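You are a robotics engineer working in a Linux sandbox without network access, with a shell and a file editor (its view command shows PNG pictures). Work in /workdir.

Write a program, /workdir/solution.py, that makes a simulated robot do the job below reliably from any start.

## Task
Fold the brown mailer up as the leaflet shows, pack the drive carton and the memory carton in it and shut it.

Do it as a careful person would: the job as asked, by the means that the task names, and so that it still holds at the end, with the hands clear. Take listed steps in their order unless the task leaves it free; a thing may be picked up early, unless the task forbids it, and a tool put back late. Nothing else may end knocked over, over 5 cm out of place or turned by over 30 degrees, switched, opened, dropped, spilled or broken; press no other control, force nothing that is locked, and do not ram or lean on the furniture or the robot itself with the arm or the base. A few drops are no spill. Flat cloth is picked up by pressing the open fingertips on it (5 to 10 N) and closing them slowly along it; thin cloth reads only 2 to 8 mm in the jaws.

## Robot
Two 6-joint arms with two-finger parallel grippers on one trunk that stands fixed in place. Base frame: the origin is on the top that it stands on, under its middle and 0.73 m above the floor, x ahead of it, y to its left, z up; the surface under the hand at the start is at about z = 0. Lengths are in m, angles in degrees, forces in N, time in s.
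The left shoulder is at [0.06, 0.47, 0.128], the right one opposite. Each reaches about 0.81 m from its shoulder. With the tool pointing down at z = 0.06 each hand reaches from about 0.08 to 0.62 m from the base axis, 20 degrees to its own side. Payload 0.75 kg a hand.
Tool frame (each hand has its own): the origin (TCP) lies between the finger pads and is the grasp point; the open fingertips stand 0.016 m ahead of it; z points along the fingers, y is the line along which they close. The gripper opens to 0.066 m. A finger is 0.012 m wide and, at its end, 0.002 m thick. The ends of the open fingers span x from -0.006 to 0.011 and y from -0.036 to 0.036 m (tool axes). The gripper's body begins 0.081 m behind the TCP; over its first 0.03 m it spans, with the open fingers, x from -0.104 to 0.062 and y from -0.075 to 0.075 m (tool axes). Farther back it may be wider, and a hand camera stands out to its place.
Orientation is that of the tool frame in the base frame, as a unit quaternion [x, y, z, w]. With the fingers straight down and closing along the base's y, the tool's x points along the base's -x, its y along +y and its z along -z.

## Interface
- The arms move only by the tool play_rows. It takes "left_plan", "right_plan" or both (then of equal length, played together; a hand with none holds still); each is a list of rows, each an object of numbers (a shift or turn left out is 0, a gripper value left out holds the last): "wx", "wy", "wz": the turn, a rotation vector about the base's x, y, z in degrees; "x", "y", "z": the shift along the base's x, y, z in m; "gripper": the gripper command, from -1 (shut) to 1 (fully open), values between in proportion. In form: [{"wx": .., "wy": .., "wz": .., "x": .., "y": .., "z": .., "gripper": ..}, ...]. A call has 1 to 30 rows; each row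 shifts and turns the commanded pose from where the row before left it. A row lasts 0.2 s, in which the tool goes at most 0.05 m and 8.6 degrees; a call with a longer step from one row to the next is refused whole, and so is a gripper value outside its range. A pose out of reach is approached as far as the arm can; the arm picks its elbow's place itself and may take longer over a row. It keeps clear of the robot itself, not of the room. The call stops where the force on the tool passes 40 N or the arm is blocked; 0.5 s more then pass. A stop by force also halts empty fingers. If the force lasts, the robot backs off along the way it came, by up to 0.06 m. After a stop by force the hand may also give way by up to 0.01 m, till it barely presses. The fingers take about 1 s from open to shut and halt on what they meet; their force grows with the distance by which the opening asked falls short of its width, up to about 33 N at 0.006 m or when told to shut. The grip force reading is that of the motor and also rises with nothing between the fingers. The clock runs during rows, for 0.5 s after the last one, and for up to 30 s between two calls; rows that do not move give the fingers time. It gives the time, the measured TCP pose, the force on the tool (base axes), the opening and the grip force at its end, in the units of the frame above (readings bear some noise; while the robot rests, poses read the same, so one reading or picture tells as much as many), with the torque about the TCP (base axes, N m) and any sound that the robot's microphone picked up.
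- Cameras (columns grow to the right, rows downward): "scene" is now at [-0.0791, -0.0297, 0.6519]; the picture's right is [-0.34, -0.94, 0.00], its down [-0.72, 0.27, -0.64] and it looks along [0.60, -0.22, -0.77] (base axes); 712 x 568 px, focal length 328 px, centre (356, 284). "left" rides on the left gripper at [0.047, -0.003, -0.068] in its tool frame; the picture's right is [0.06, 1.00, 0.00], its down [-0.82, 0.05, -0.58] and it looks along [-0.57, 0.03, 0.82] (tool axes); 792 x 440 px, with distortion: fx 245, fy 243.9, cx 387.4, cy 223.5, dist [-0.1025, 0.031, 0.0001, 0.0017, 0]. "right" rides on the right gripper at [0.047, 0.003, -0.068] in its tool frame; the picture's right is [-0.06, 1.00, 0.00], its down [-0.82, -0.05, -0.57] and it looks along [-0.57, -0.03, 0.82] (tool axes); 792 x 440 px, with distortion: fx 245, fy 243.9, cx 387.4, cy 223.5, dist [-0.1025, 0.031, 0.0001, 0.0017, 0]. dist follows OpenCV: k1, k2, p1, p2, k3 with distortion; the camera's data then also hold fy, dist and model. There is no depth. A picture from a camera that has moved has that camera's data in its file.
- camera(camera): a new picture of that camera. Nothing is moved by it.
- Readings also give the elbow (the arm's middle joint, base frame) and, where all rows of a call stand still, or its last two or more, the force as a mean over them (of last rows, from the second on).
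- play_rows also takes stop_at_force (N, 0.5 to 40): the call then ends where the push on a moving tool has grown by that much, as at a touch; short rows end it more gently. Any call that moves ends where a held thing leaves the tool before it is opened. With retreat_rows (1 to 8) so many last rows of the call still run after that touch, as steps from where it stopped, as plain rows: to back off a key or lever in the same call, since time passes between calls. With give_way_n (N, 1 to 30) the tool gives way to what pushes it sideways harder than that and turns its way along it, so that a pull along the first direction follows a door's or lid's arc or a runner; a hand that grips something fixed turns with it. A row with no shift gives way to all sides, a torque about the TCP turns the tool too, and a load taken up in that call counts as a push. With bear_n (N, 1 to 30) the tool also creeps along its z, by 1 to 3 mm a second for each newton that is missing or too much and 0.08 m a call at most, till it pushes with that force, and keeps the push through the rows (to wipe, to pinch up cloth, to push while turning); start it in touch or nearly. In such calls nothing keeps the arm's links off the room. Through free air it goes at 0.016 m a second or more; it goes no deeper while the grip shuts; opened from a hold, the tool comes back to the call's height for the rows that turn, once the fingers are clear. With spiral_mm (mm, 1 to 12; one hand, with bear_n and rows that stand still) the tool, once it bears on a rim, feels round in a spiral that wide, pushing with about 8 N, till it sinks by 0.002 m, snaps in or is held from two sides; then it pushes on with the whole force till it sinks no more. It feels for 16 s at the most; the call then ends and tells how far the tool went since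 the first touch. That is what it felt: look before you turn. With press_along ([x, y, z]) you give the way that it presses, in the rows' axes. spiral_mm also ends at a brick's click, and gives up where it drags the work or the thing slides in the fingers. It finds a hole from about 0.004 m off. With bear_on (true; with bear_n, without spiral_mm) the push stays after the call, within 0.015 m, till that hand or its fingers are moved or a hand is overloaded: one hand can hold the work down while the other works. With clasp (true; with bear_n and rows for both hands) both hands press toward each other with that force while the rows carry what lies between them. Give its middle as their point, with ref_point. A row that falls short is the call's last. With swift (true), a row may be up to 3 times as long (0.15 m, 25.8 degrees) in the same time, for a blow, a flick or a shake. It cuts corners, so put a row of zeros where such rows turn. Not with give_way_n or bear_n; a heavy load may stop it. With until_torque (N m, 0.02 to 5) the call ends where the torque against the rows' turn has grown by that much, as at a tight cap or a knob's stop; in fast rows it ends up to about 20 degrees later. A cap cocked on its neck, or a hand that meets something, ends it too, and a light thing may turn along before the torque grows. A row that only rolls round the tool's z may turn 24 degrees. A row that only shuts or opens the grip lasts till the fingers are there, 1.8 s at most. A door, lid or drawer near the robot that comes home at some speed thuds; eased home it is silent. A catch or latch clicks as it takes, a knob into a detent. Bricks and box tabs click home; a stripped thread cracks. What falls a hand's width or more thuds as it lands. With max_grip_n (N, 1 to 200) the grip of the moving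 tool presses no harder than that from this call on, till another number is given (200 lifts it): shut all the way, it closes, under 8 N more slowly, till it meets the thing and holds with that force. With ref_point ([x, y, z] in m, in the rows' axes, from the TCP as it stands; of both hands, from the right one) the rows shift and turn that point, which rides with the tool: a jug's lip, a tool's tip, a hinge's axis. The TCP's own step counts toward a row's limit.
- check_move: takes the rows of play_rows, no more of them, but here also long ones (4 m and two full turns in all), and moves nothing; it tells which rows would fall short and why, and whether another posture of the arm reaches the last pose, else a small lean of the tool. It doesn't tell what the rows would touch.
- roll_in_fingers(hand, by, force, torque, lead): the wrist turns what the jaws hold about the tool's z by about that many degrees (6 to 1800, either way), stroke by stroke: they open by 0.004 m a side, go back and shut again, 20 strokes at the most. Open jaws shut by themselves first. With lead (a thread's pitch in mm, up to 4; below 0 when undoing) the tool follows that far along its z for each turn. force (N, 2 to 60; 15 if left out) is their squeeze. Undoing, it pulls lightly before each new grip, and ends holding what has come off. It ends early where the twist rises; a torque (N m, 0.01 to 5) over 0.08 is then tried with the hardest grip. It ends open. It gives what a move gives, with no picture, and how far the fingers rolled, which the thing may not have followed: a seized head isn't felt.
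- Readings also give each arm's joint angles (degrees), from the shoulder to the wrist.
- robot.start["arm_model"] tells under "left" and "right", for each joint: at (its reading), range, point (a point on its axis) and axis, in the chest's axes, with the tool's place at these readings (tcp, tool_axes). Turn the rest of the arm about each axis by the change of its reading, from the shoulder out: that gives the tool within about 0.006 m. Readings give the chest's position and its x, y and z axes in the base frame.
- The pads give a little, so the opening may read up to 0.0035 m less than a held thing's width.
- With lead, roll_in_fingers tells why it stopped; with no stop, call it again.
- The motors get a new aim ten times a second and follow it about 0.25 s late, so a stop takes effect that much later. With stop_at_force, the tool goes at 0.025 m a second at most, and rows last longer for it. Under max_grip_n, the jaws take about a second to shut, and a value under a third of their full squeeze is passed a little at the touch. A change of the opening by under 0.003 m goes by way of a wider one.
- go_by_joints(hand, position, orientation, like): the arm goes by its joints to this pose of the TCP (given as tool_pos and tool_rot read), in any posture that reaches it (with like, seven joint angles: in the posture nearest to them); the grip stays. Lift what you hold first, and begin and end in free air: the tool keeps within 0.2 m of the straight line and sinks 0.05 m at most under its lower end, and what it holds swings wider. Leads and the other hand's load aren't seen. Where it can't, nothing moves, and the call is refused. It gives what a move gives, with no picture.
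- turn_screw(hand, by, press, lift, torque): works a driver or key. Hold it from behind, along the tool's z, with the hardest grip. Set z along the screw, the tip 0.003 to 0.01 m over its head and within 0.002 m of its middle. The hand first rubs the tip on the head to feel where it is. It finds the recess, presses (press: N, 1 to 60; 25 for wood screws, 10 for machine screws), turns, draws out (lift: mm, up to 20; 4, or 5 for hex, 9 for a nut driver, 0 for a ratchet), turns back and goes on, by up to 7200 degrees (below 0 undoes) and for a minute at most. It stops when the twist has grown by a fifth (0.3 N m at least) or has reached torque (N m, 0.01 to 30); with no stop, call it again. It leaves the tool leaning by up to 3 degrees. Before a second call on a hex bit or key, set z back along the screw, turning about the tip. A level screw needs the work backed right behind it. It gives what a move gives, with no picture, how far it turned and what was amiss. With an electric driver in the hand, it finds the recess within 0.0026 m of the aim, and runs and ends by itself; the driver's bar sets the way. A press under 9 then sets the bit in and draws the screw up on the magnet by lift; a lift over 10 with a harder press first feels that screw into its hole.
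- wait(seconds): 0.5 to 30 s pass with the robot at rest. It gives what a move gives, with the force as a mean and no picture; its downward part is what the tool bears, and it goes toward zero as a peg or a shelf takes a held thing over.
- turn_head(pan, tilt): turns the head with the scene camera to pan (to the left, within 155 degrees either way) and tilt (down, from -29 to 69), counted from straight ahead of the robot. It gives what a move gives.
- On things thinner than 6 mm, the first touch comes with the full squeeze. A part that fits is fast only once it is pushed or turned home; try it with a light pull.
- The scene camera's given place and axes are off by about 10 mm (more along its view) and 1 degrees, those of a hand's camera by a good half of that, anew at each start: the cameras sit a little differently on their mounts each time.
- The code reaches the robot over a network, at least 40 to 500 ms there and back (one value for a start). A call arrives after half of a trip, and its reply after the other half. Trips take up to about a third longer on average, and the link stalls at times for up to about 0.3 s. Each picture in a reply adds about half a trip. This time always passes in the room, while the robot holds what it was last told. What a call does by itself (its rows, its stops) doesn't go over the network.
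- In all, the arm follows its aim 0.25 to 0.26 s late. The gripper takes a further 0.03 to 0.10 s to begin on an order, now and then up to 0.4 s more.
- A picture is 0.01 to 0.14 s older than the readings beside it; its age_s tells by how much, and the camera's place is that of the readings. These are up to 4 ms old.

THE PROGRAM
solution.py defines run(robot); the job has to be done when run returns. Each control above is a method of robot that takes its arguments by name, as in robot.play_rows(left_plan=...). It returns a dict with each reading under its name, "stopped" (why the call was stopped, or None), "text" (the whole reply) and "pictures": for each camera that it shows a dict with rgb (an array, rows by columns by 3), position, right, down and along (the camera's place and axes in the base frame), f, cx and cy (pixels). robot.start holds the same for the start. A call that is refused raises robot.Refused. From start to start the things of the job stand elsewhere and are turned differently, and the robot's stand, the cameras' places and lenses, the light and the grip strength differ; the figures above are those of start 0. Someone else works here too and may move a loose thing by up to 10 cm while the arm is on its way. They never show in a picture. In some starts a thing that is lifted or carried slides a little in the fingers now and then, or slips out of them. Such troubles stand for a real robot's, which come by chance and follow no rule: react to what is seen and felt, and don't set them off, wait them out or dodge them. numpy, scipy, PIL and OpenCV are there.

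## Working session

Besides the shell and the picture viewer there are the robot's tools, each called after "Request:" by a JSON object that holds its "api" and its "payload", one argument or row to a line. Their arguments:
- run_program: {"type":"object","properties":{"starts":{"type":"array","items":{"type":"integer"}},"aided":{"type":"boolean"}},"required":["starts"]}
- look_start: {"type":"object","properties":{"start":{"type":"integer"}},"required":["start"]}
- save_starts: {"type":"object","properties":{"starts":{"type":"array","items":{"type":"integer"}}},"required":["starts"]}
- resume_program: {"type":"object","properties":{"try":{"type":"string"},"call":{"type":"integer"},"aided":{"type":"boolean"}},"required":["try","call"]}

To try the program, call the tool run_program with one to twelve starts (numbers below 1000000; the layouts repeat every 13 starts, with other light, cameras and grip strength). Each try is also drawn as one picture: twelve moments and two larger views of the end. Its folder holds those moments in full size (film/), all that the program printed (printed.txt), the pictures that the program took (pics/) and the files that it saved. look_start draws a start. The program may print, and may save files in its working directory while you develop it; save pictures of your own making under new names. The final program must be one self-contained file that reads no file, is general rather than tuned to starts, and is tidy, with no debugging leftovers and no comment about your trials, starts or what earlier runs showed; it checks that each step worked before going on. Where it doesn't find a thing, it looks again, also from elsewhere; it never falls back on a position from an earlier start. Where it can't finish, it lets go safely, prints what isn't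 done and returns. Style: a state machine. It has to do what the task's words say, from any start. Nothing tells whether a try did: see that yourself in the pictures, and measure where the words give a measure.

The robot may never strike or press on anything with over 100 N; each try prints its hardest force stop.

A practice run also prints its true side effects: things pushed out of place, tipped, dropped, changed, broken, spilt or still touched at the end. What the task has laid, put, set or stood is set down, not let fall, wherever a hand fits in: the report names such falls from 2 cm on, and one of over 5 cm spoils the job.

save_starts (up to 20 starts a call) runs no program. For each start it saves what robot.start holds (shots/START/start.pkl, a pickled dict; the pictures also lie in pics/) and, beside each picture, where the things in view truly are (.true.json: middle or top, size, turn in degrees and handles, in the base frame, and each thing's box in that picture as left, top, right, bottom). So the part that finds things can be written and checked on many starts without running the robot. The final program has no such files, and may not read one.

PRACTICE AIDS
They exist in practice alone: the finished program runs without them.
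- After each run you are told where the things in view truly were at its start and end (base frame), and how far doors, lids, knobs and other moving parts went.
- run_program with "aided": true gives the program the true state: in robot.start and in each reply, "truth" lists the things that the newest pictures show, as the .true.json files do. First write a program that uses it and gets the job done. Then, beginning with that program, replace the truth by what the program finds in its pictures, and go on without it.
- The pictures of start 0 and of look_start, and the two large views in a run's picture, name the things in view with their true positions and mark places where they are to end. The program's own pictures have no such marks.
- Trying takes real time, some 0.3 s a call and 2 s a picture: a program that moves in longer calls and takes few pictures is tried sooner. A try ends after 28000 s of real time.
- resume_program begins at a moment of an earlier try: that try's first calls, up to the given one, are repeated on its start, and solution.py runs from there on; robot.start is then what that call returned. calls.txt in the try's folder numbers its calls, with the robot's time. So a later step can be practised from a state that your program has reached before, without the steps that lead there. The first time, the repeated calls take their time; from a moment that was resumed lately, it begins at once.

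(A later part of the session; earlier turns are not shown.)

View /workdir/pics/a.png

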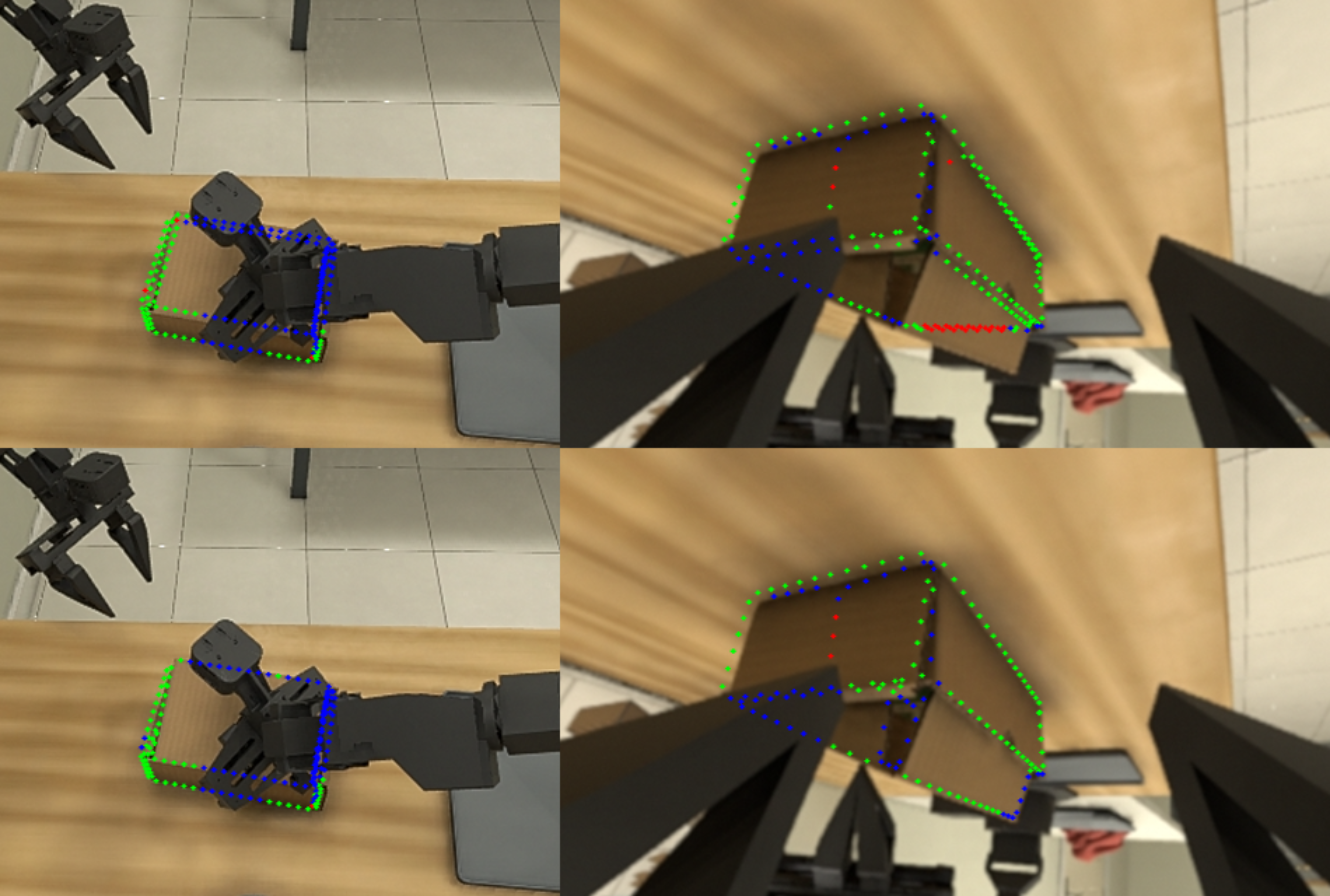

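```bash
cd /workdir && wc -l src/*.py && cat src/job.py
```

```text
   106 src/blank.py
   262 src/core.py
   118 src/dev.py
   795 src/job.py
   380 src/see.py
   185 src/stage.py
   155 src/stage_old.py
  2001 total


# ---------------------------------------------------------------- the job
# Places are in mm here. They are written for the left side of the box and mirrored for the right.

HAND = {1: "left", -1: "right"}
MIRROR = np.diag([1.0, -1, 1, 1])
Carton = namedtuple("Carton", "hue length width height place")
CARTONS = {"drive carton": Carton(108, 104, 54, 18, 30), "memory carton": Carton(65, 88, 46, 17, -35)}
EAR = ("front ear", 1)                                          # the ear by which the blank is first gripped
DOWN = pointing(0, 90)
PLACE = {"x": 6, "y": 6, "yaw": 2}                              # how far a mailer on the table may be off
HELD = {"x": 7, "y": 6, "yaw": 3, "tilt": 3, "lift": 1.5, "roll": 1, "front": 3, "back": 4, "lid": 1.5}
TIPPED = {**HELD, "x": 18, "tilt": 9, "lift": 3, "front": 9, "back": 9}
LID_STATES = ("fold_wings", "turn_box", "grip_flap", "tuck_flap", "press_lid")


def placed(position, rotation, point=TIP):
    """The pose of a hand that has a point of its own at the position."""
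    return pose(np.asarray(position, float) / 1000 - rotation @ point, rotation)


def mirrored(frame, side):
    return frame if side > 0 else MIRROR @ frame @ MIRROR


def fingertip(which, opening=OPEN):
    return TIP + [0, which * (opening / 2 + 0.001), 0]


def backed(tool, distance):
    return tool @ pose((0, 0, -distance / 1000))


def spot(panel, angles, point):
    """Where a point of the flat blank gets to when the creases are folded."""
    return apply(folded(panel, angles), np.asarray(point, float) / 1000) * 1000


def apart(a, b):
    """How far, at the most, the corners of two box frames lie from each other."""
    corners = np.array([(0.06, 0.1, 0), (-0.06, -0.1, 0), (0.06, -0.1, 0)])
    return np.linalg.norm(apply(a, corners) - apply(b, corners), axis=1).max() * 1000


def require(condition, problem):
    if not condition:
        raise Failed(problem)


class Job:
    """A state machine: each state is a method that checks its own work and names the next state."""

    def __init__(self, robot):
        self.rig = Rig(robot)
        self.arms = self.rig.arms
        self.eyes = Eyes(self.rig)
        self.shape = {"x": 280, "y": 40, "yaw": 0}      # what is known of the mailer
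        self.side = -1                                  # the side that is being built
        self.holder = None                              # the hand that holds the mailer
        self.ground = 0                                 # the height at which the left fingertip feels the table
        self.load = None                                # where the carton in the right hand was picked up
        self.clicks = Counter()                         # of the tabs, by side
        self.failures = Counter()
        self.failed = None
        self.to_do = ["front wall", "back wall", "right wall", "left wall", *CARTONS, "lid wings", "tuck flap", "lid"]

    def run(self, state="survey"):
        while state != "done":
            state = self.step(state)
        print("Not done: " + ", ".join(self.to_do) if self.to_do else "The mailer is folded, packed and shut.")

    def step(self, state):
        try:
            return getattr(self, state)()
        except (Failed, self.rig.robot.Refused) as failure:
            print(f"{state}: {failure}")
            if state == "give_up":
                return "done"
            if state != "recover":
                self.failed = state
            self.failures[self.failed] += 1
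            return "recover" if self.failures[self.failed] < 5 else "give_up"

    def done(self, part):
        if part in self.to_do:
            self.to_do.remove(part)

    # ------------------------------------------------------------ tools of the states

    @property
    def box(self):
        return box_of(self.shape)

    def at(self, side, position, rotation, point=TIP):
        return self.box @ mirrored(placed(position, rotation, point), side)

    def over(self, side, position, heading, dip, point=TIP):
        """Like at, but heading and dip count from the table, however the box is tipped."""
        tipped = (turn(Z, -self.shape["yaw"]) @ self.box)[:3, :3]
        return self.at(side, position, mirrored(pose(rotation=tipped), side)[:3, :3].T @ pointing(heading, dip), point)

    @staticmethod
    def parked(side):
        return mirrored(placed((285, 285, 190), pointing(-40, 80)), side)

    def park(self, *sides):
        self.rig.move({HAND[side]: self.parked(side) for side in sides}, speed=0.2)

    def withdraw(self, side):
        """A hand lets go of the mailer, backs off and parks."""
        hand = HAND[side]
        arm = self.arms[hand]
        if 0.001 < arm.opening < 0.036:
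            self.rig.move({}, grip={hand: 0.036}, hold=3, max_grip_n=200)
        away = backed(arm.tool, 70 * (arm.tool[2, 3] < 0.18))
        self.rig.move({hand: [away, pose(max(0.18 - away[2, 3], 0) * Z) @ away]}, speed=0.08, free=False)
        self.park(side)

    def doubts(self, shape):
        """How badly a shape goes with the table under it and with the hand that holds it."""
        frames = frames_of(shape)
        heights = np.einsum("nj,nj->n", frames[PIECE_PANEL, 2, :3], PIECE_MIDDLE) + frames[PIECE_PANEL, 2, 3]
        misfits = [min(heights.min() - 0.0005, 0) / 0.003]
        if self.holder:
            grasp = self.grasp_of(shape)
            misfits += [*(apply(grasp, TIP) - apply(self.grasp, TIP)) / [0.005, 0.005, 0.004], *(grasp - self.grasp)[:3, 1] / 0.09]
        return np.array(misfits)

    def look(self, spread, expect=None, hands=(), scan=None):
        """Brings what is known of the mailer up to date; tells how far it lay from where it was thought to."""
        views = [self.eyes.view(name) for name in ("scene", *hands)]
        guess = {**self.shape, **(expect or {})}
        fits = [fit_shape(views, guess, spread, self.doubts)]
        if not self.holder and agreement(views, fits[0][0]) < 0.7:
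            fits += [fit_shape(views, other, {**spread, **PLACE}, self.doubts) for other in hunt_shape(views[:1], guess, 120, 30)]
        shape = max(fits, key=lambda fit: fit[1])[0]
        if scan:
            shape = max(({**shape, **dict(zip(scan, angles))} for angles in product(*scan.values())),
                        key=lambda other: evidence(views, other, 2) - sum(abs(other[name] - guess.get(name, 0)) for name in scan) / 10)
            shape = fit_shape(views, shape, {**spread, **dict.fromkeys(scan, 3)}, self.doubts)[0]
        self.fit = agreement(views, shape)
        require(self.fit > 0.45, "the mailer is not seen")
        self.shape, self.views = shape, views
        self.feel_front()
        return apart(box_of(guess), self.box)

    def feel_front(self):
        """The jaws that hold the front wall tell its angle better than a picture."""
        if self.holder and self.held_panel == "front":
            x, _, z = self.arms[self.holder].tool[:3, 1] @ self.box[:3, :3]
            self.shape["front"] = np.degrees(np.arctan2(z, x) + np.pi / 2) % 180

    def approach(self, paths, spread=PLACE, **options):
        """Brings hands to their places by the mailer and makes sure that it still lies there."""
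        self.rig.place(paths(), **{"tolerance": 0.003, **options})
        shifted = self.look(spread)
        require(shifted < 20, "the mailer has been moved")
        if shifted > 2:
            self.rig.place({hand: path[-1] if isinstance(path, list) else path for hand, path in paths().items()}, tolerance=0.003)

    def hold(self, side, panel):
        """Notes that a hand holds a panel."""
        self.holder, self.held_panel, self.sink = HAND[side], panel, 0
        arm = self.arms[self.holder]
        if self.rig.miss(self.holder, arm.goal) > 0.007:
            self.rig.move({self.holder: arm.tool}, speed=0.05, free=False)
        self.feel_front()
        self.grasp = self.grasp_of(self.shape)

    def grasp_of(self, shape):
        """The holder's pose on the panel that it holds."""
        return np.linalg.inv(box_of(shape) @ folded(self.held_panel, shape)) @ self.arms[self.holder].tool

    def carry(self, speed=0.1, sink=None, **goal):
        """The holder leads the mailer into another posture, aiming so many mm (sink) into the table."""
        def panel(posture):
            return box_of(posture) @ folded(self.held_panel, posture)

        start = {name: self.shape.get(name, 0) for name in ("x", "y", "yaw", "tilt", "roll", "lift", "front")}
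        start["lift"] -= max(self.sink, 0)
        self.sink = self.sink if sink is None else sink
        goal = {**start, "roll": 0, "lift": -self.sink, **goal}
        grasp = np.linalg.inv(panel(start)) @ self.arms[self.holder].goal
        path = [panel({name: start[name] + share * (goal[name] - start[name]) for name in start}) @ grasp
                for share in np.linspace(0, 1, 5)[1:]]
        self.rig.move({self.holder: path}, speed, free=False, hold=2)
        require(self.arms[self.holder].opening > 0.001, "the mailer has slipped out")
        self.shape.update(goal, lift=max(goal["lift"], 0))

    def lean(self, force=15):
        """The holder presses the tipped mailer down, so that the table keeps it from sliding."""
        for _ in range(4):
            lack = force - self.arms[self.holder].force[2]
            if lack > 2 and self.sink < 22:
                self.carry(0.03, sink=self.sink + min(lack, 7))

    def tip(self, **goal):
        """Brings the mailer, lying on its back wall, to a tilt and its front wall to an angle."""
        for _ in range(5):
            self.carry(0.05, **goal)
            self.lean()
            self.look(TIPPED, {"back": goal["tilt"]} if self.side < 0 else {})
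            if all(abs(self.shape[name] - goal[name]) < {"tilt": 3, "front": 2}[name] for name in goal):
                return
        raise Failed("the mailer does not lie on its back wall")

    # ------------------------------------------------------------ states

    def survey(self):
        """Finds the blank, and from its pictures the errors of the cameras and the joints."""
        self.rig.settle()
        self.rig.move({HAND[side]: self.parked(side) for side in HAND}, speed=0.2, grip=dict.fromkeys(HANDS, OPEN))
        for pan, tilt in ((0, 60), (0, 50), (-20, 58), (20, 58)):
            self.rig.call("turn_head", pan=pan, tilt=tilt)
            scene = self.eyes.view("scene")
            blank = hunt_shape([scene], {"x": 280, "y": 40, "yaw": 0}, 180, 66)[0]
            scene.camera = self.eyes.register(scene, blank)
            if agreement([scene], blank) > 0.7:
                break
        else:
            raise Failed("the flat mailer is not found")
        views = [scene]
        for position, bearing in (((250, 150, 150), (-60, 55, -80)), ((320, 100, 100), (-10, 90, -70)),
                                  ((370, 230, 140), (-130, 55, -80)), ((360, 220, 140), (-90, 45, 30)),
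                                  ((170, 90, 150), (-80, 55, 40)), ((245, 165, 110), (-30, 55, 100))):
            self.rig.move({HAND[side]: mirrored(placed(position, pointing(*bearing)), side) for side in HAND}, speed=0.2, hold=1)
            views += [self.eyes.view(hand) for hand in HANDS]
        self.park(1, -1)
        self.shape = self.eyes.calibrate(views, blank)
        require(np.median([agreement([view], self.shape) for view in views]) > 0.6, "the pictures of the blank disagree")
        return "align"

    def align(self):
        """Slides the blank under two fingertips to where both arms work best."""
        goal = {"x": 255, "y": 65, "yaw": 15}

        def tip(side, shape, height):
            return box_of(shape) @ placed((0, side * 140, height), pointing(-side * 70 - 0.7 * shape["yaw"], 78))

        def pressing(side, shape):
            reach = np.linalg.norm((tip(side, shape, 0)[:3, 3] - self.arms[HAND[side]].points[0])[:2])
            return tip(side, shape, card[side] - 100 * reach ** 3)      # an arm is the softer the farther it reaches

        card = dict.fromkeys(HAND, 4.5)
        self.look(PLACE)
        for _ in range(7):
            off = {name: goal[name] - self.shape[name] for name in goal}
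            if max(abs(off["x"]), abs(off["y"]), 2.5 * abs(off["yaw"])) < 12:
                return "grip_front" if self.shape.get("front", 0) > 25 else "raise_front" if self.shape.get(EAR, 0) > 17 else "lift_ear"
            self.approach(lambda: {HAND[side]: tip(side, self.shape, 25) for side in HAND}, grip=dict.fromkeys(HANDS, 0))
            way = [{name: self.shape[name] + share * (off[name] + np.clip(0.3 * off[name], -6, 6)) for name in goal}
                   for share in np.linspace(0, 1, 4)]
            self.rig.move({HAND[side]: pressing(side, way[0]) for side in HAND}, speed=0.03)
            card = {side: apply(self.arms[hand].tool, TIP)[2] * 1000 for side, hand in HAND.items()}
            self.rig.move({HAND[side]: [pressing(side, shape) for shape in way[1:]] + [tip(side, way[-1], 25)] for side in HAND},
                          speed=0.05, free=False)
            self.look({"x": 12, "y": 12, "yaw": 4}, goal)
        raise Failed("the blank does not slide")

    def lift_ear(self):
        """The right hand pins the blank; a left fingertip bears on the edge of the front ear and raises it."""
        lower, pin, rod = fingertip(1), pointing(90, 55, 90), pointing(-149, 66, -90)
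        edge, outward = np.array([112.0, 137, 0]), np.array([*cos_sin(31), 0])
        self.rig.move({"right": self.at(1, (-40, -60, 60), pin), "left": self.at(1, (90, 170, 80), pointing(-120, 75, -45))},
                      grip={"left": OPEN, "right": 0})
        self.rig.move({"right": self.at(1, (-35, 40, 30), pin), "left": self.at(1, edge + 12 * outward + 50 * Z, rod, lower)})
        for _ in range(5):
            self.approach(lambda: {"right": self.at(1, (-33, 50, 20), pin), "left": self.at(1, edge + 10 * outward + 12 * Z, rod, lower)})
            radial = (apply(self.box, edge / 1000) - self.arms["left"].points[0]) * [1, 1, 0] @ self.box[:3, :3]
            radial /= np.linalg.norm(radial)
            push = -24 * (outward - 0.6 * (outward @ radial) * radial)
            self.rig.move({"right": self.at(1, (-33, 45, -15), pin), "left": self.at(1, edge + 10 * outward - 8 * Z, rod, lower)}, speed=0.04)
            self.ground = apply(self.arms["left"].tool, lower)[2] * 1000
            self.rig.move({"left": self.at(1, edge + push + (self.ground - 5.5) * Z, rod, lower)}, speed=0.04, free=False)
            self.rig.move({"left": [self.at(1, spot(EAR, {EAR: angle, "front": angle / 4}, edge) + share * push, rod, lower)
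                                    for angle, share in ((0, 0.6), (15, 0.6), (30, 0.7), (46, 0.9))]}, speed=0.03, free=False)
            self.rig.move({"left": self.at(1, edge + 20 * outward + 35 * Z, rod, lower), "right": self.at(1, (-33, 45, 20), pin)},
< truncated lines 288-533 >
...side] >= 2:
                    break
                clicks, finger = self.rig.clicks, pointing(-90, 80)
                self.approach(lambda: {hand: [self.at(side, (60, 170, 130), finger), self.at(side, (x, 93, 110), finger),
                                              self.at(side, (x, 93, 76), finger)]}, grip={hand: 0}, tolerance=0.0015)
                self.rig.move({hand: self.at(side, (x, 93, 50), finger)}, speed=0.03, hold=2)
                self.rig.move({hand: [self.at(side, (x, 93, 100), finger), self.at(side, (60, 200, 150), finger)]}, speed=0.08, free=False)
                self.clicks[side] += self.rig.clicks - clicks
            require(self.clicks[side] >= 2, f"the tabs of the {hand} wall do not click")
        return "fetch"

    @staticmethod
    def locate(carton, view):
        place = find_carton(view, carton, 0.004)
        return None if place is None else place @ turn(Z, 180 * (abs((yaw_of(place) - 30 + 180) % 360 - 180) > 90))

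    def search(self, name):
        """Looks for a carton from the head, then from the right hand at one lookout after another."""
        place = self.locate(CARTONS[name], self.eyes.view("scene"))
        for position, heading in (((260, -330, 190), 0), ((290, -20, 170), 0), ((230, -200, 200), 80), ((400, -330, 170), 30)):
            if place is None:
                self.rig.move({"right": placed(position, pointing(heading, 100))}, hold=1)
                place = self.locate(CARTONS[name], self.eyes.view("right"))
        require(place is not None, f"the {name} is not found")
        return place

    def in_box(self, carton, view):
        """Whether all that a view shows of a carton lies within the walls of the box."""
        pixels = carton_pixels(view, carton)
        if not len(pixels):
            return False
        spots = (view.on_level(pixels, 0.022) - self.box[:2, 3]) @ self.box[:2, :2]
        return (np.abs(spots) < [0.068, 0.097]).all(1).mean() > 0.97

    def fetch(self):
        """The right hand picks the next carton up."""
        self.park(1, -1)
        self.look({**PLACE, "back": 2})
        if apart(self.box, on_table(0.255, 0, 0)) > 45:
            return "take_wall"
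        name = self.to_do[0]
        if name not in CARTONS:
            return "fold_wings"
        carton, place = CARTONS[name], self.search(name)
        for height in (130, 60, 60, 60):
            self.rig.place({"right": place @ placed((5, 0, height), DOWN)}, grip={"right": OPEN}, tolerance=0.003)
            view = self.eyes.view("right")
            if self.in_box(carton, view):
                self.done(name)
                self.withdraw(-1)
                return "fetch"
            before, place = place, self.locate(carton, view)
            require(place is not None, f"the {name} has been moved")
            if height < 100 and apart(before, place) < 12:
                break
        self.rig.place({"right": place @ placed((15, 0, 30), DOWN)})
        self.rig.move({"right": place @ placed((15, 0, 6), DOWN)}, speed=0.06)
        self.rig.move({}, grip={"right": 0}, hold=5)
        self.load = place
        require(self.is_loaded(), f"the {name} is not gripped")
        self.rig.move({"right": place @ placed((15, 0, 120), DOWN)})
        return "stow"

    def is_loaded(self):
        return self.load is not None and abs(self.arms["right"].opening * 1000 + 2 - CARTONS[self.to_do[0]].width) < 4

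    def stow(self):
        """The right hand sets the carton down in the box, and sees that it lies there."""
        name = self.to_do[0]
        carton = CARTONS[name]
        inside = lambda x, z: self.at(1, (x, carton.place, z), DOWN)
        self.rig.move({"right": self.at(1, (40, -150, 125), pointing(25, 90))})
        require(self.is_loaded(), f"the {name} has slipped out")
        self.approach(lambda: {"right": [inside(30, 100), inside(15, 82)]}, tolerance=0.0015)
        require(self.is_loaded(), f"the {name} has slipped out")
        self.rig.move({"right": inside(15, 40)}, speed=0.05)
        self.rig.place({"right": inside(13, 17)}, speed=0.05)
        self.rig.place({"right": inside(4, 12)}, speed=0.03, tolerance=0.003)      # up to the back wall, clear of the flap's way
        self.rig.move({}, grip={"right": carton.width / 1000 + 0.006}, hold=4)
        self.load = None
        self.rig.move({"right": [inside(15, 50), inside(30, 110)]}, speed=0.08, hold=1)
        self.look(PLACE)
        packed = self.in_box(carton, self.eyes.view("right"))
        self.rig.move({"right": self.at(-1, (40, 170, 150), pointing(-30, 80))})
        require(packed, f"the {name} does not lie in the box")
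        self.done(name)
        return "fetch"

    def put_back(self):
        """Sets the carton in the right hand down where it was picked up."""
        self.rig.move({"right": pose(0.08 * Z) @ self.arms["right"].tool}, speed=0.08)
        self.rig.move({"right": self.load @ placed((15, 0, 120), DOWN)})
        self.rig.place({"right": self.load @ placed((15, 0, 8), DOWN)}, speed=0.06, tolerance=0.003)
        self.rig.move({}, grip={"right": OPEN}, hold=4)
        self.load = None

    def on_wing(self, side, wing, lid, back, reach=31):
        cos, sin = cos_sin(10)
        grasp = placed((-197, 86.8 + reach, HALF), np.array([[sin, 0, cos], [cos, 0, -sin], [0, 1, 0]]))
        return self.box @ mirrored(folded(("wing", 1), {"back": back, "lid": lid, ("wing", 1): wing}) @ grasp, side)

    def fold_wings(self):
        """Each hand grips a wing of the lid and folds it; together they lead the wings into the box."""
        def astride(side, reach=31):
            return self.on_wing(side, self.shape.get(("wing", side), 0), self.shape["lid"], self.shape["back"], reach)

        self.look({**PLACE, "back": 2, "lid": 1})
        self.approach(lambda: {HAND[side]: [backed(astride(side, 60), 110), backed(astride(side), 45)] for side in HAND},
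                      grip=dict.fromkeys(HANDS, 0.04))
        self.rig.place({HAND[side]: astride(side) for side in HAND}, speed=0.08, tolerance=0.003)
        self.rig.move({}, grip=dict.fromkeys(HANDS, 0), hold=5)
        require(min(arm.opening for arm in self.arms.values()) > 0.001, "the lid's wings are not gripped")
        self.shape.update(x=232, y=0, yaw=0)
        self.rig.move({HAND[side]: [self.on_wing(side, max(wing, self.shape.get(("wing", side), 0)), 0, 84) for wing in (0, 25, 50, 72, 94)]
                       for side in HAND}, speed=0.08, free=False, hold=1)
        self.rig.move({HAND[side]: [self.on_wing(side, wing, lid, 88) for wing, lid in ((94, 20), (93, 35), (91, 50))]
                       for side in HAND}, speed=0.06, free=False, hold=1)
        self.look({**PLACE, "back": 1, "lid": 4}, {"back": 87, "lid": 52, ("wing", 1): 88, ("wing", -1): 88})
        require(self.shape["lid"] > 42, "the wings do not go into the box")
        self.done("lid wings")
        return "turn_box"

    def leave_lid(self, side):
        hand = HAND[side]
        self.rig.move({}, grip={hand: 0.036}, hold=3)
        behind = backed(self.arms[hand].goal, 38)
        self.rig.move({hand: behind}, speed=0.06, free=False)
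        self.rig.move({hand: pose(side * 0.07 * self.box[:3, 1]) @ behind})

    def turn_box(self):
        """The right hand keeps its wing, and turns the box by it so that the left one can reach the flap."""
        self.leave_lid(1)
        self.hold(-1, "floor")
        self.carry(0.06, x=245, y=5, yaw=-22)
        self.rig.move({"left": self.at(1, (40, 190, 170), pointing(-130, 35))})
        self.look({"x": 10, "y": 10, "yaw": 5, "back": 1, "lid": 3})
        return "grip_flap"

    def on_lid(self, lid, gap):
        return self.at(-1, spot("lid", {"back": 89, "lid": lid}, (-157, 0, -gap)), pointing(-70, 55))

    def on_flap(self, flap, lid, twist=0):
        """The left hand's grip on the flap's end, turned by so many degrees more than the flap."""
        cos, sin = cos_sin(28)
        grip = np.array([-275, 73, HALF])
        grasp = turn(Y, twist, grip / 1000) @ placed(grip, np.array([[cos, 0, -sin], [-sin, 0, -cos], [0, 1, 0]]))
        return self.box @ folded("flap", {"back": 89, "lid": lid, "flap": flap}) @ grasp

    def grip_flap(self):
        """The left hand grips the end of the tuck flap, and holds the lid by it, half open."""
        flap, lid = self.shape.get("flap", 0), self.shape["lid"] + self.shape["back"] - 89
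        self.rig.place({"left": [pose(gap * self.box[:3, 1]) @ self.on_flap(flap, lid) for gap in (0.08, 0.03)]},
                       grip={"left": 0.05 if lid < 60 else 0.032}, tolerance=0.003)
        self.rig.place({"left": self.on_flap(flap, lid)}, speed=0.08)
        self.rig.move({}, grip={"left": 0}, hold=5)
        require(self.arms["left"].opening > 0.001, "the tuck flap is not gripped")
        if self.holder:
            self.leave_lid(-1)
            self.holder = None
        self.shape.update(x=245, y=5, yaw=-20)
        self.rig.move({"left": self.on_flap(flap, 48)}, speed=0.05)
        self.look({**PLACE, "back": 1, "lid": 2}, {"back": 87, "lid": 50})
        return "tuck_flap"

    def slide(self, shift):
        self.shape.update(x=self.shape["x"] + 1000 * shift[0], y=self.shape["y"] + 1000 * shift[1])

    def feel_lid(self):
        """The fingertips that hold the bent flap tell the lid's angle, and where the box has got to."""
        tip = apply(self.arms["left"].tool, TIP)
        lid = min(range(30, 80), key=lambda lid: abs(apply(self.on_flap(104, lid), TIP)[2] - tip[2]))
        self.slide(tip - apply(self.on_flap(104, lid), TIP))
        return lid

    def tuck_flap(self):
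        """With a right fingertip on the lid, the left hand bends the flap under it and lowers it behind the front
        wall. Both push the box back as they do: that keeps the back wall leaning outward, and the gap wide."""
        self.rig.place({"right": [self.at(-1, (60, 170, 190), pointing(-120, 55)), self.on_lid(48, 70), self.on_lid(48, 12)]}, grip={"right": 0})
        self.rig.move({"right": self.on_lid(48, -3)}, speed=0.04)
        self.rig.move({"left": [self.on_flap(flap, 48, flap / 12) for flap in (20, 40, 60, 80, 104) if flap > self.shape.get("flap", 0)]},
                      speed=0.08, free=False, hold=1)
        for twist in (9, 16, 22):
            self.feel_lid()
            paths = {"left": [], "right": []}
            for lid, shove in ((54, 0.008), (61, 0.005), (68, 0.004)):
                self.slide(-shove * self.box[:3, 0])
                paths["left"].append(self.on_flap(104, lid, twist))
                paths["right"].append(self.on_lid(lid, -4))
            self.rig.move(paths, speed=0.03, free=("left",), hold=2)
            if self.feel_lid() > 64:
                break
            self.rig.move({"left": self.on_flap(104, 52, twist), "right": self.on_lid(52, -3)}, speed=0.04, free=False, hold=1)
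        self.rig.move({"left": self.on_flap(94, 68), "right": self.on_lid(72, -5)}, speed=0.03, free=False, grip={"left": 0.01}, hold=3)
        self.rig.move({"left": backed(self.on_flap(94, 68), 45)}, speed=0.05, free=False)
        self.rig.move({"right": self.on_lid(79, -6)}, speed=0.03, free=False, hold=1)
        self.look_at_lid(lid=80, flap=90)
        require(self.is_tucked(), "the tuck flap is not behind the front wall")
        self.done("tuck flap")
        return "press_lid"

    def look_at_lid(self, **expect):
        """Looks at the lid and its flap from the side, with the left hand."""
        self.rig.move({"left": self.at(1, (100, 175, 105), pointing(-100, 52))}, grip={"left": OPEN}, hold=1)
        self.look({**PLACE, "yaw": 4, "back": 2, "lid": 6}, expect, hands=["left"], scan={"lid": range(0, 99, 4), "flap": range(0, 105, 6)})

    def is_tucked(self):
        x, _, z = spot("flap", self.shape, (-294, 0, HALF))
        return x < 68 and z < 60

    def press_lid(self):
        """A fingertip presses the lid home."""
        press = pointing(-100, 40)
        self.rig.place({"left": [self.at(1, (70, 150, 135), press), self.at(1, (40, 60, 125), press)]}, grip={"left": 0}, tolerance=0.004)
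        self.rig.move({"left": self.at(1, (42, 60, 56), press)}, speed=0.04, hold=3)
        self.rig.move({"left": self.at(1, (42, 60, 100), press), "right": pose(0.04 * Z) @ self.arms["right"].tool}, speed=0.05, free=False)
        self.rig.move({"left": self.at(1, (70, 150, 135), press), "right": self.parked(-1)})
        self.look_at_lid(back=86, lid=93, flap=86)
        require(self.is_tucked() and self.shape["back"] + self.shape["lid"] > 174, "the lid does not stay shut")
        self.park(1)
        self.done("tuck flap")
        self.done("lid")
        return "done"

    def clear_hands(self):
        """Takes away the hands that do not hold the mailer."""
        if self.holder and self.arms[self.holder].opening < 0.001:
            self.holder = None
        if self.is_loaded():
            self.put_back()
        self.load = None
        for side, hand in HAND.items():
            if hand != self.holder:
                if self.failed in LID_STATES:
                    self.leave_lid(side)
                self.withdraw(side)

    def recover(self):
        """Clears the hands, looks afresh, and picks the state to go on from."""
        self.clear_hands()
        if self.failed == "survey":
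            return "survey"
        if self.failed in LID_STATES:
            self.look_at_lid()
            if self.shape["lid"] > 30:
                return "press_lid" if self.is_tucked() else "grip_flap"
            self.look(PLACE, scan={("wing", side): range(0, 95, 6) for side in HAND})
            return "fold_wings" if max(self.shape["wing", side] for side in HAND) > 20 else "fetch"
        if self.holder:
            if self.failed in ("roll_inner", "hand_over", "leave_wall"):
                self.shape.update({("outer", self.side): 52, ("top", self.side): 40, ("inner", self.side): 50})
            self.look(TIPPED)
            if self.failed in ("lay_back", "raise_side", "roll_inner", "hand_over", "leave_wall"):
                return "lay_back"
            if self.failed == "set_down":
                return "set_down"
            self.carry(tilt=0, front=90, sink=0, x=299, y=60 * (self.side < 0), yaw=0)
            self.look({**HELD, "back": 6})
            return "fold_ears" if self.shape.get("back", 0) > 30 else "raise_back"
        if "right wall" in self.to_do:
            self.look({**PLACE, "front": 6, EAR: 6}, {"tilt": 0, "lift": 0, "roll": 0}, scan={"front": range(0, 70, 4), EAR: range(0, 60, 4)})
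            return "align"
        self.look({**PLACE, "lid": 5})
        return "take_wall" if "left wall" in self.to_do else "press_tabs"

    def give_up(self):
        """Sets down what the hands hold, and takes them away."""
        self.clear_hands()
        if self.holder:
            self.carry(tilt=0, sink=0, x=280)
            self.holder = None
            self.clear_hands()
        return "done"
```

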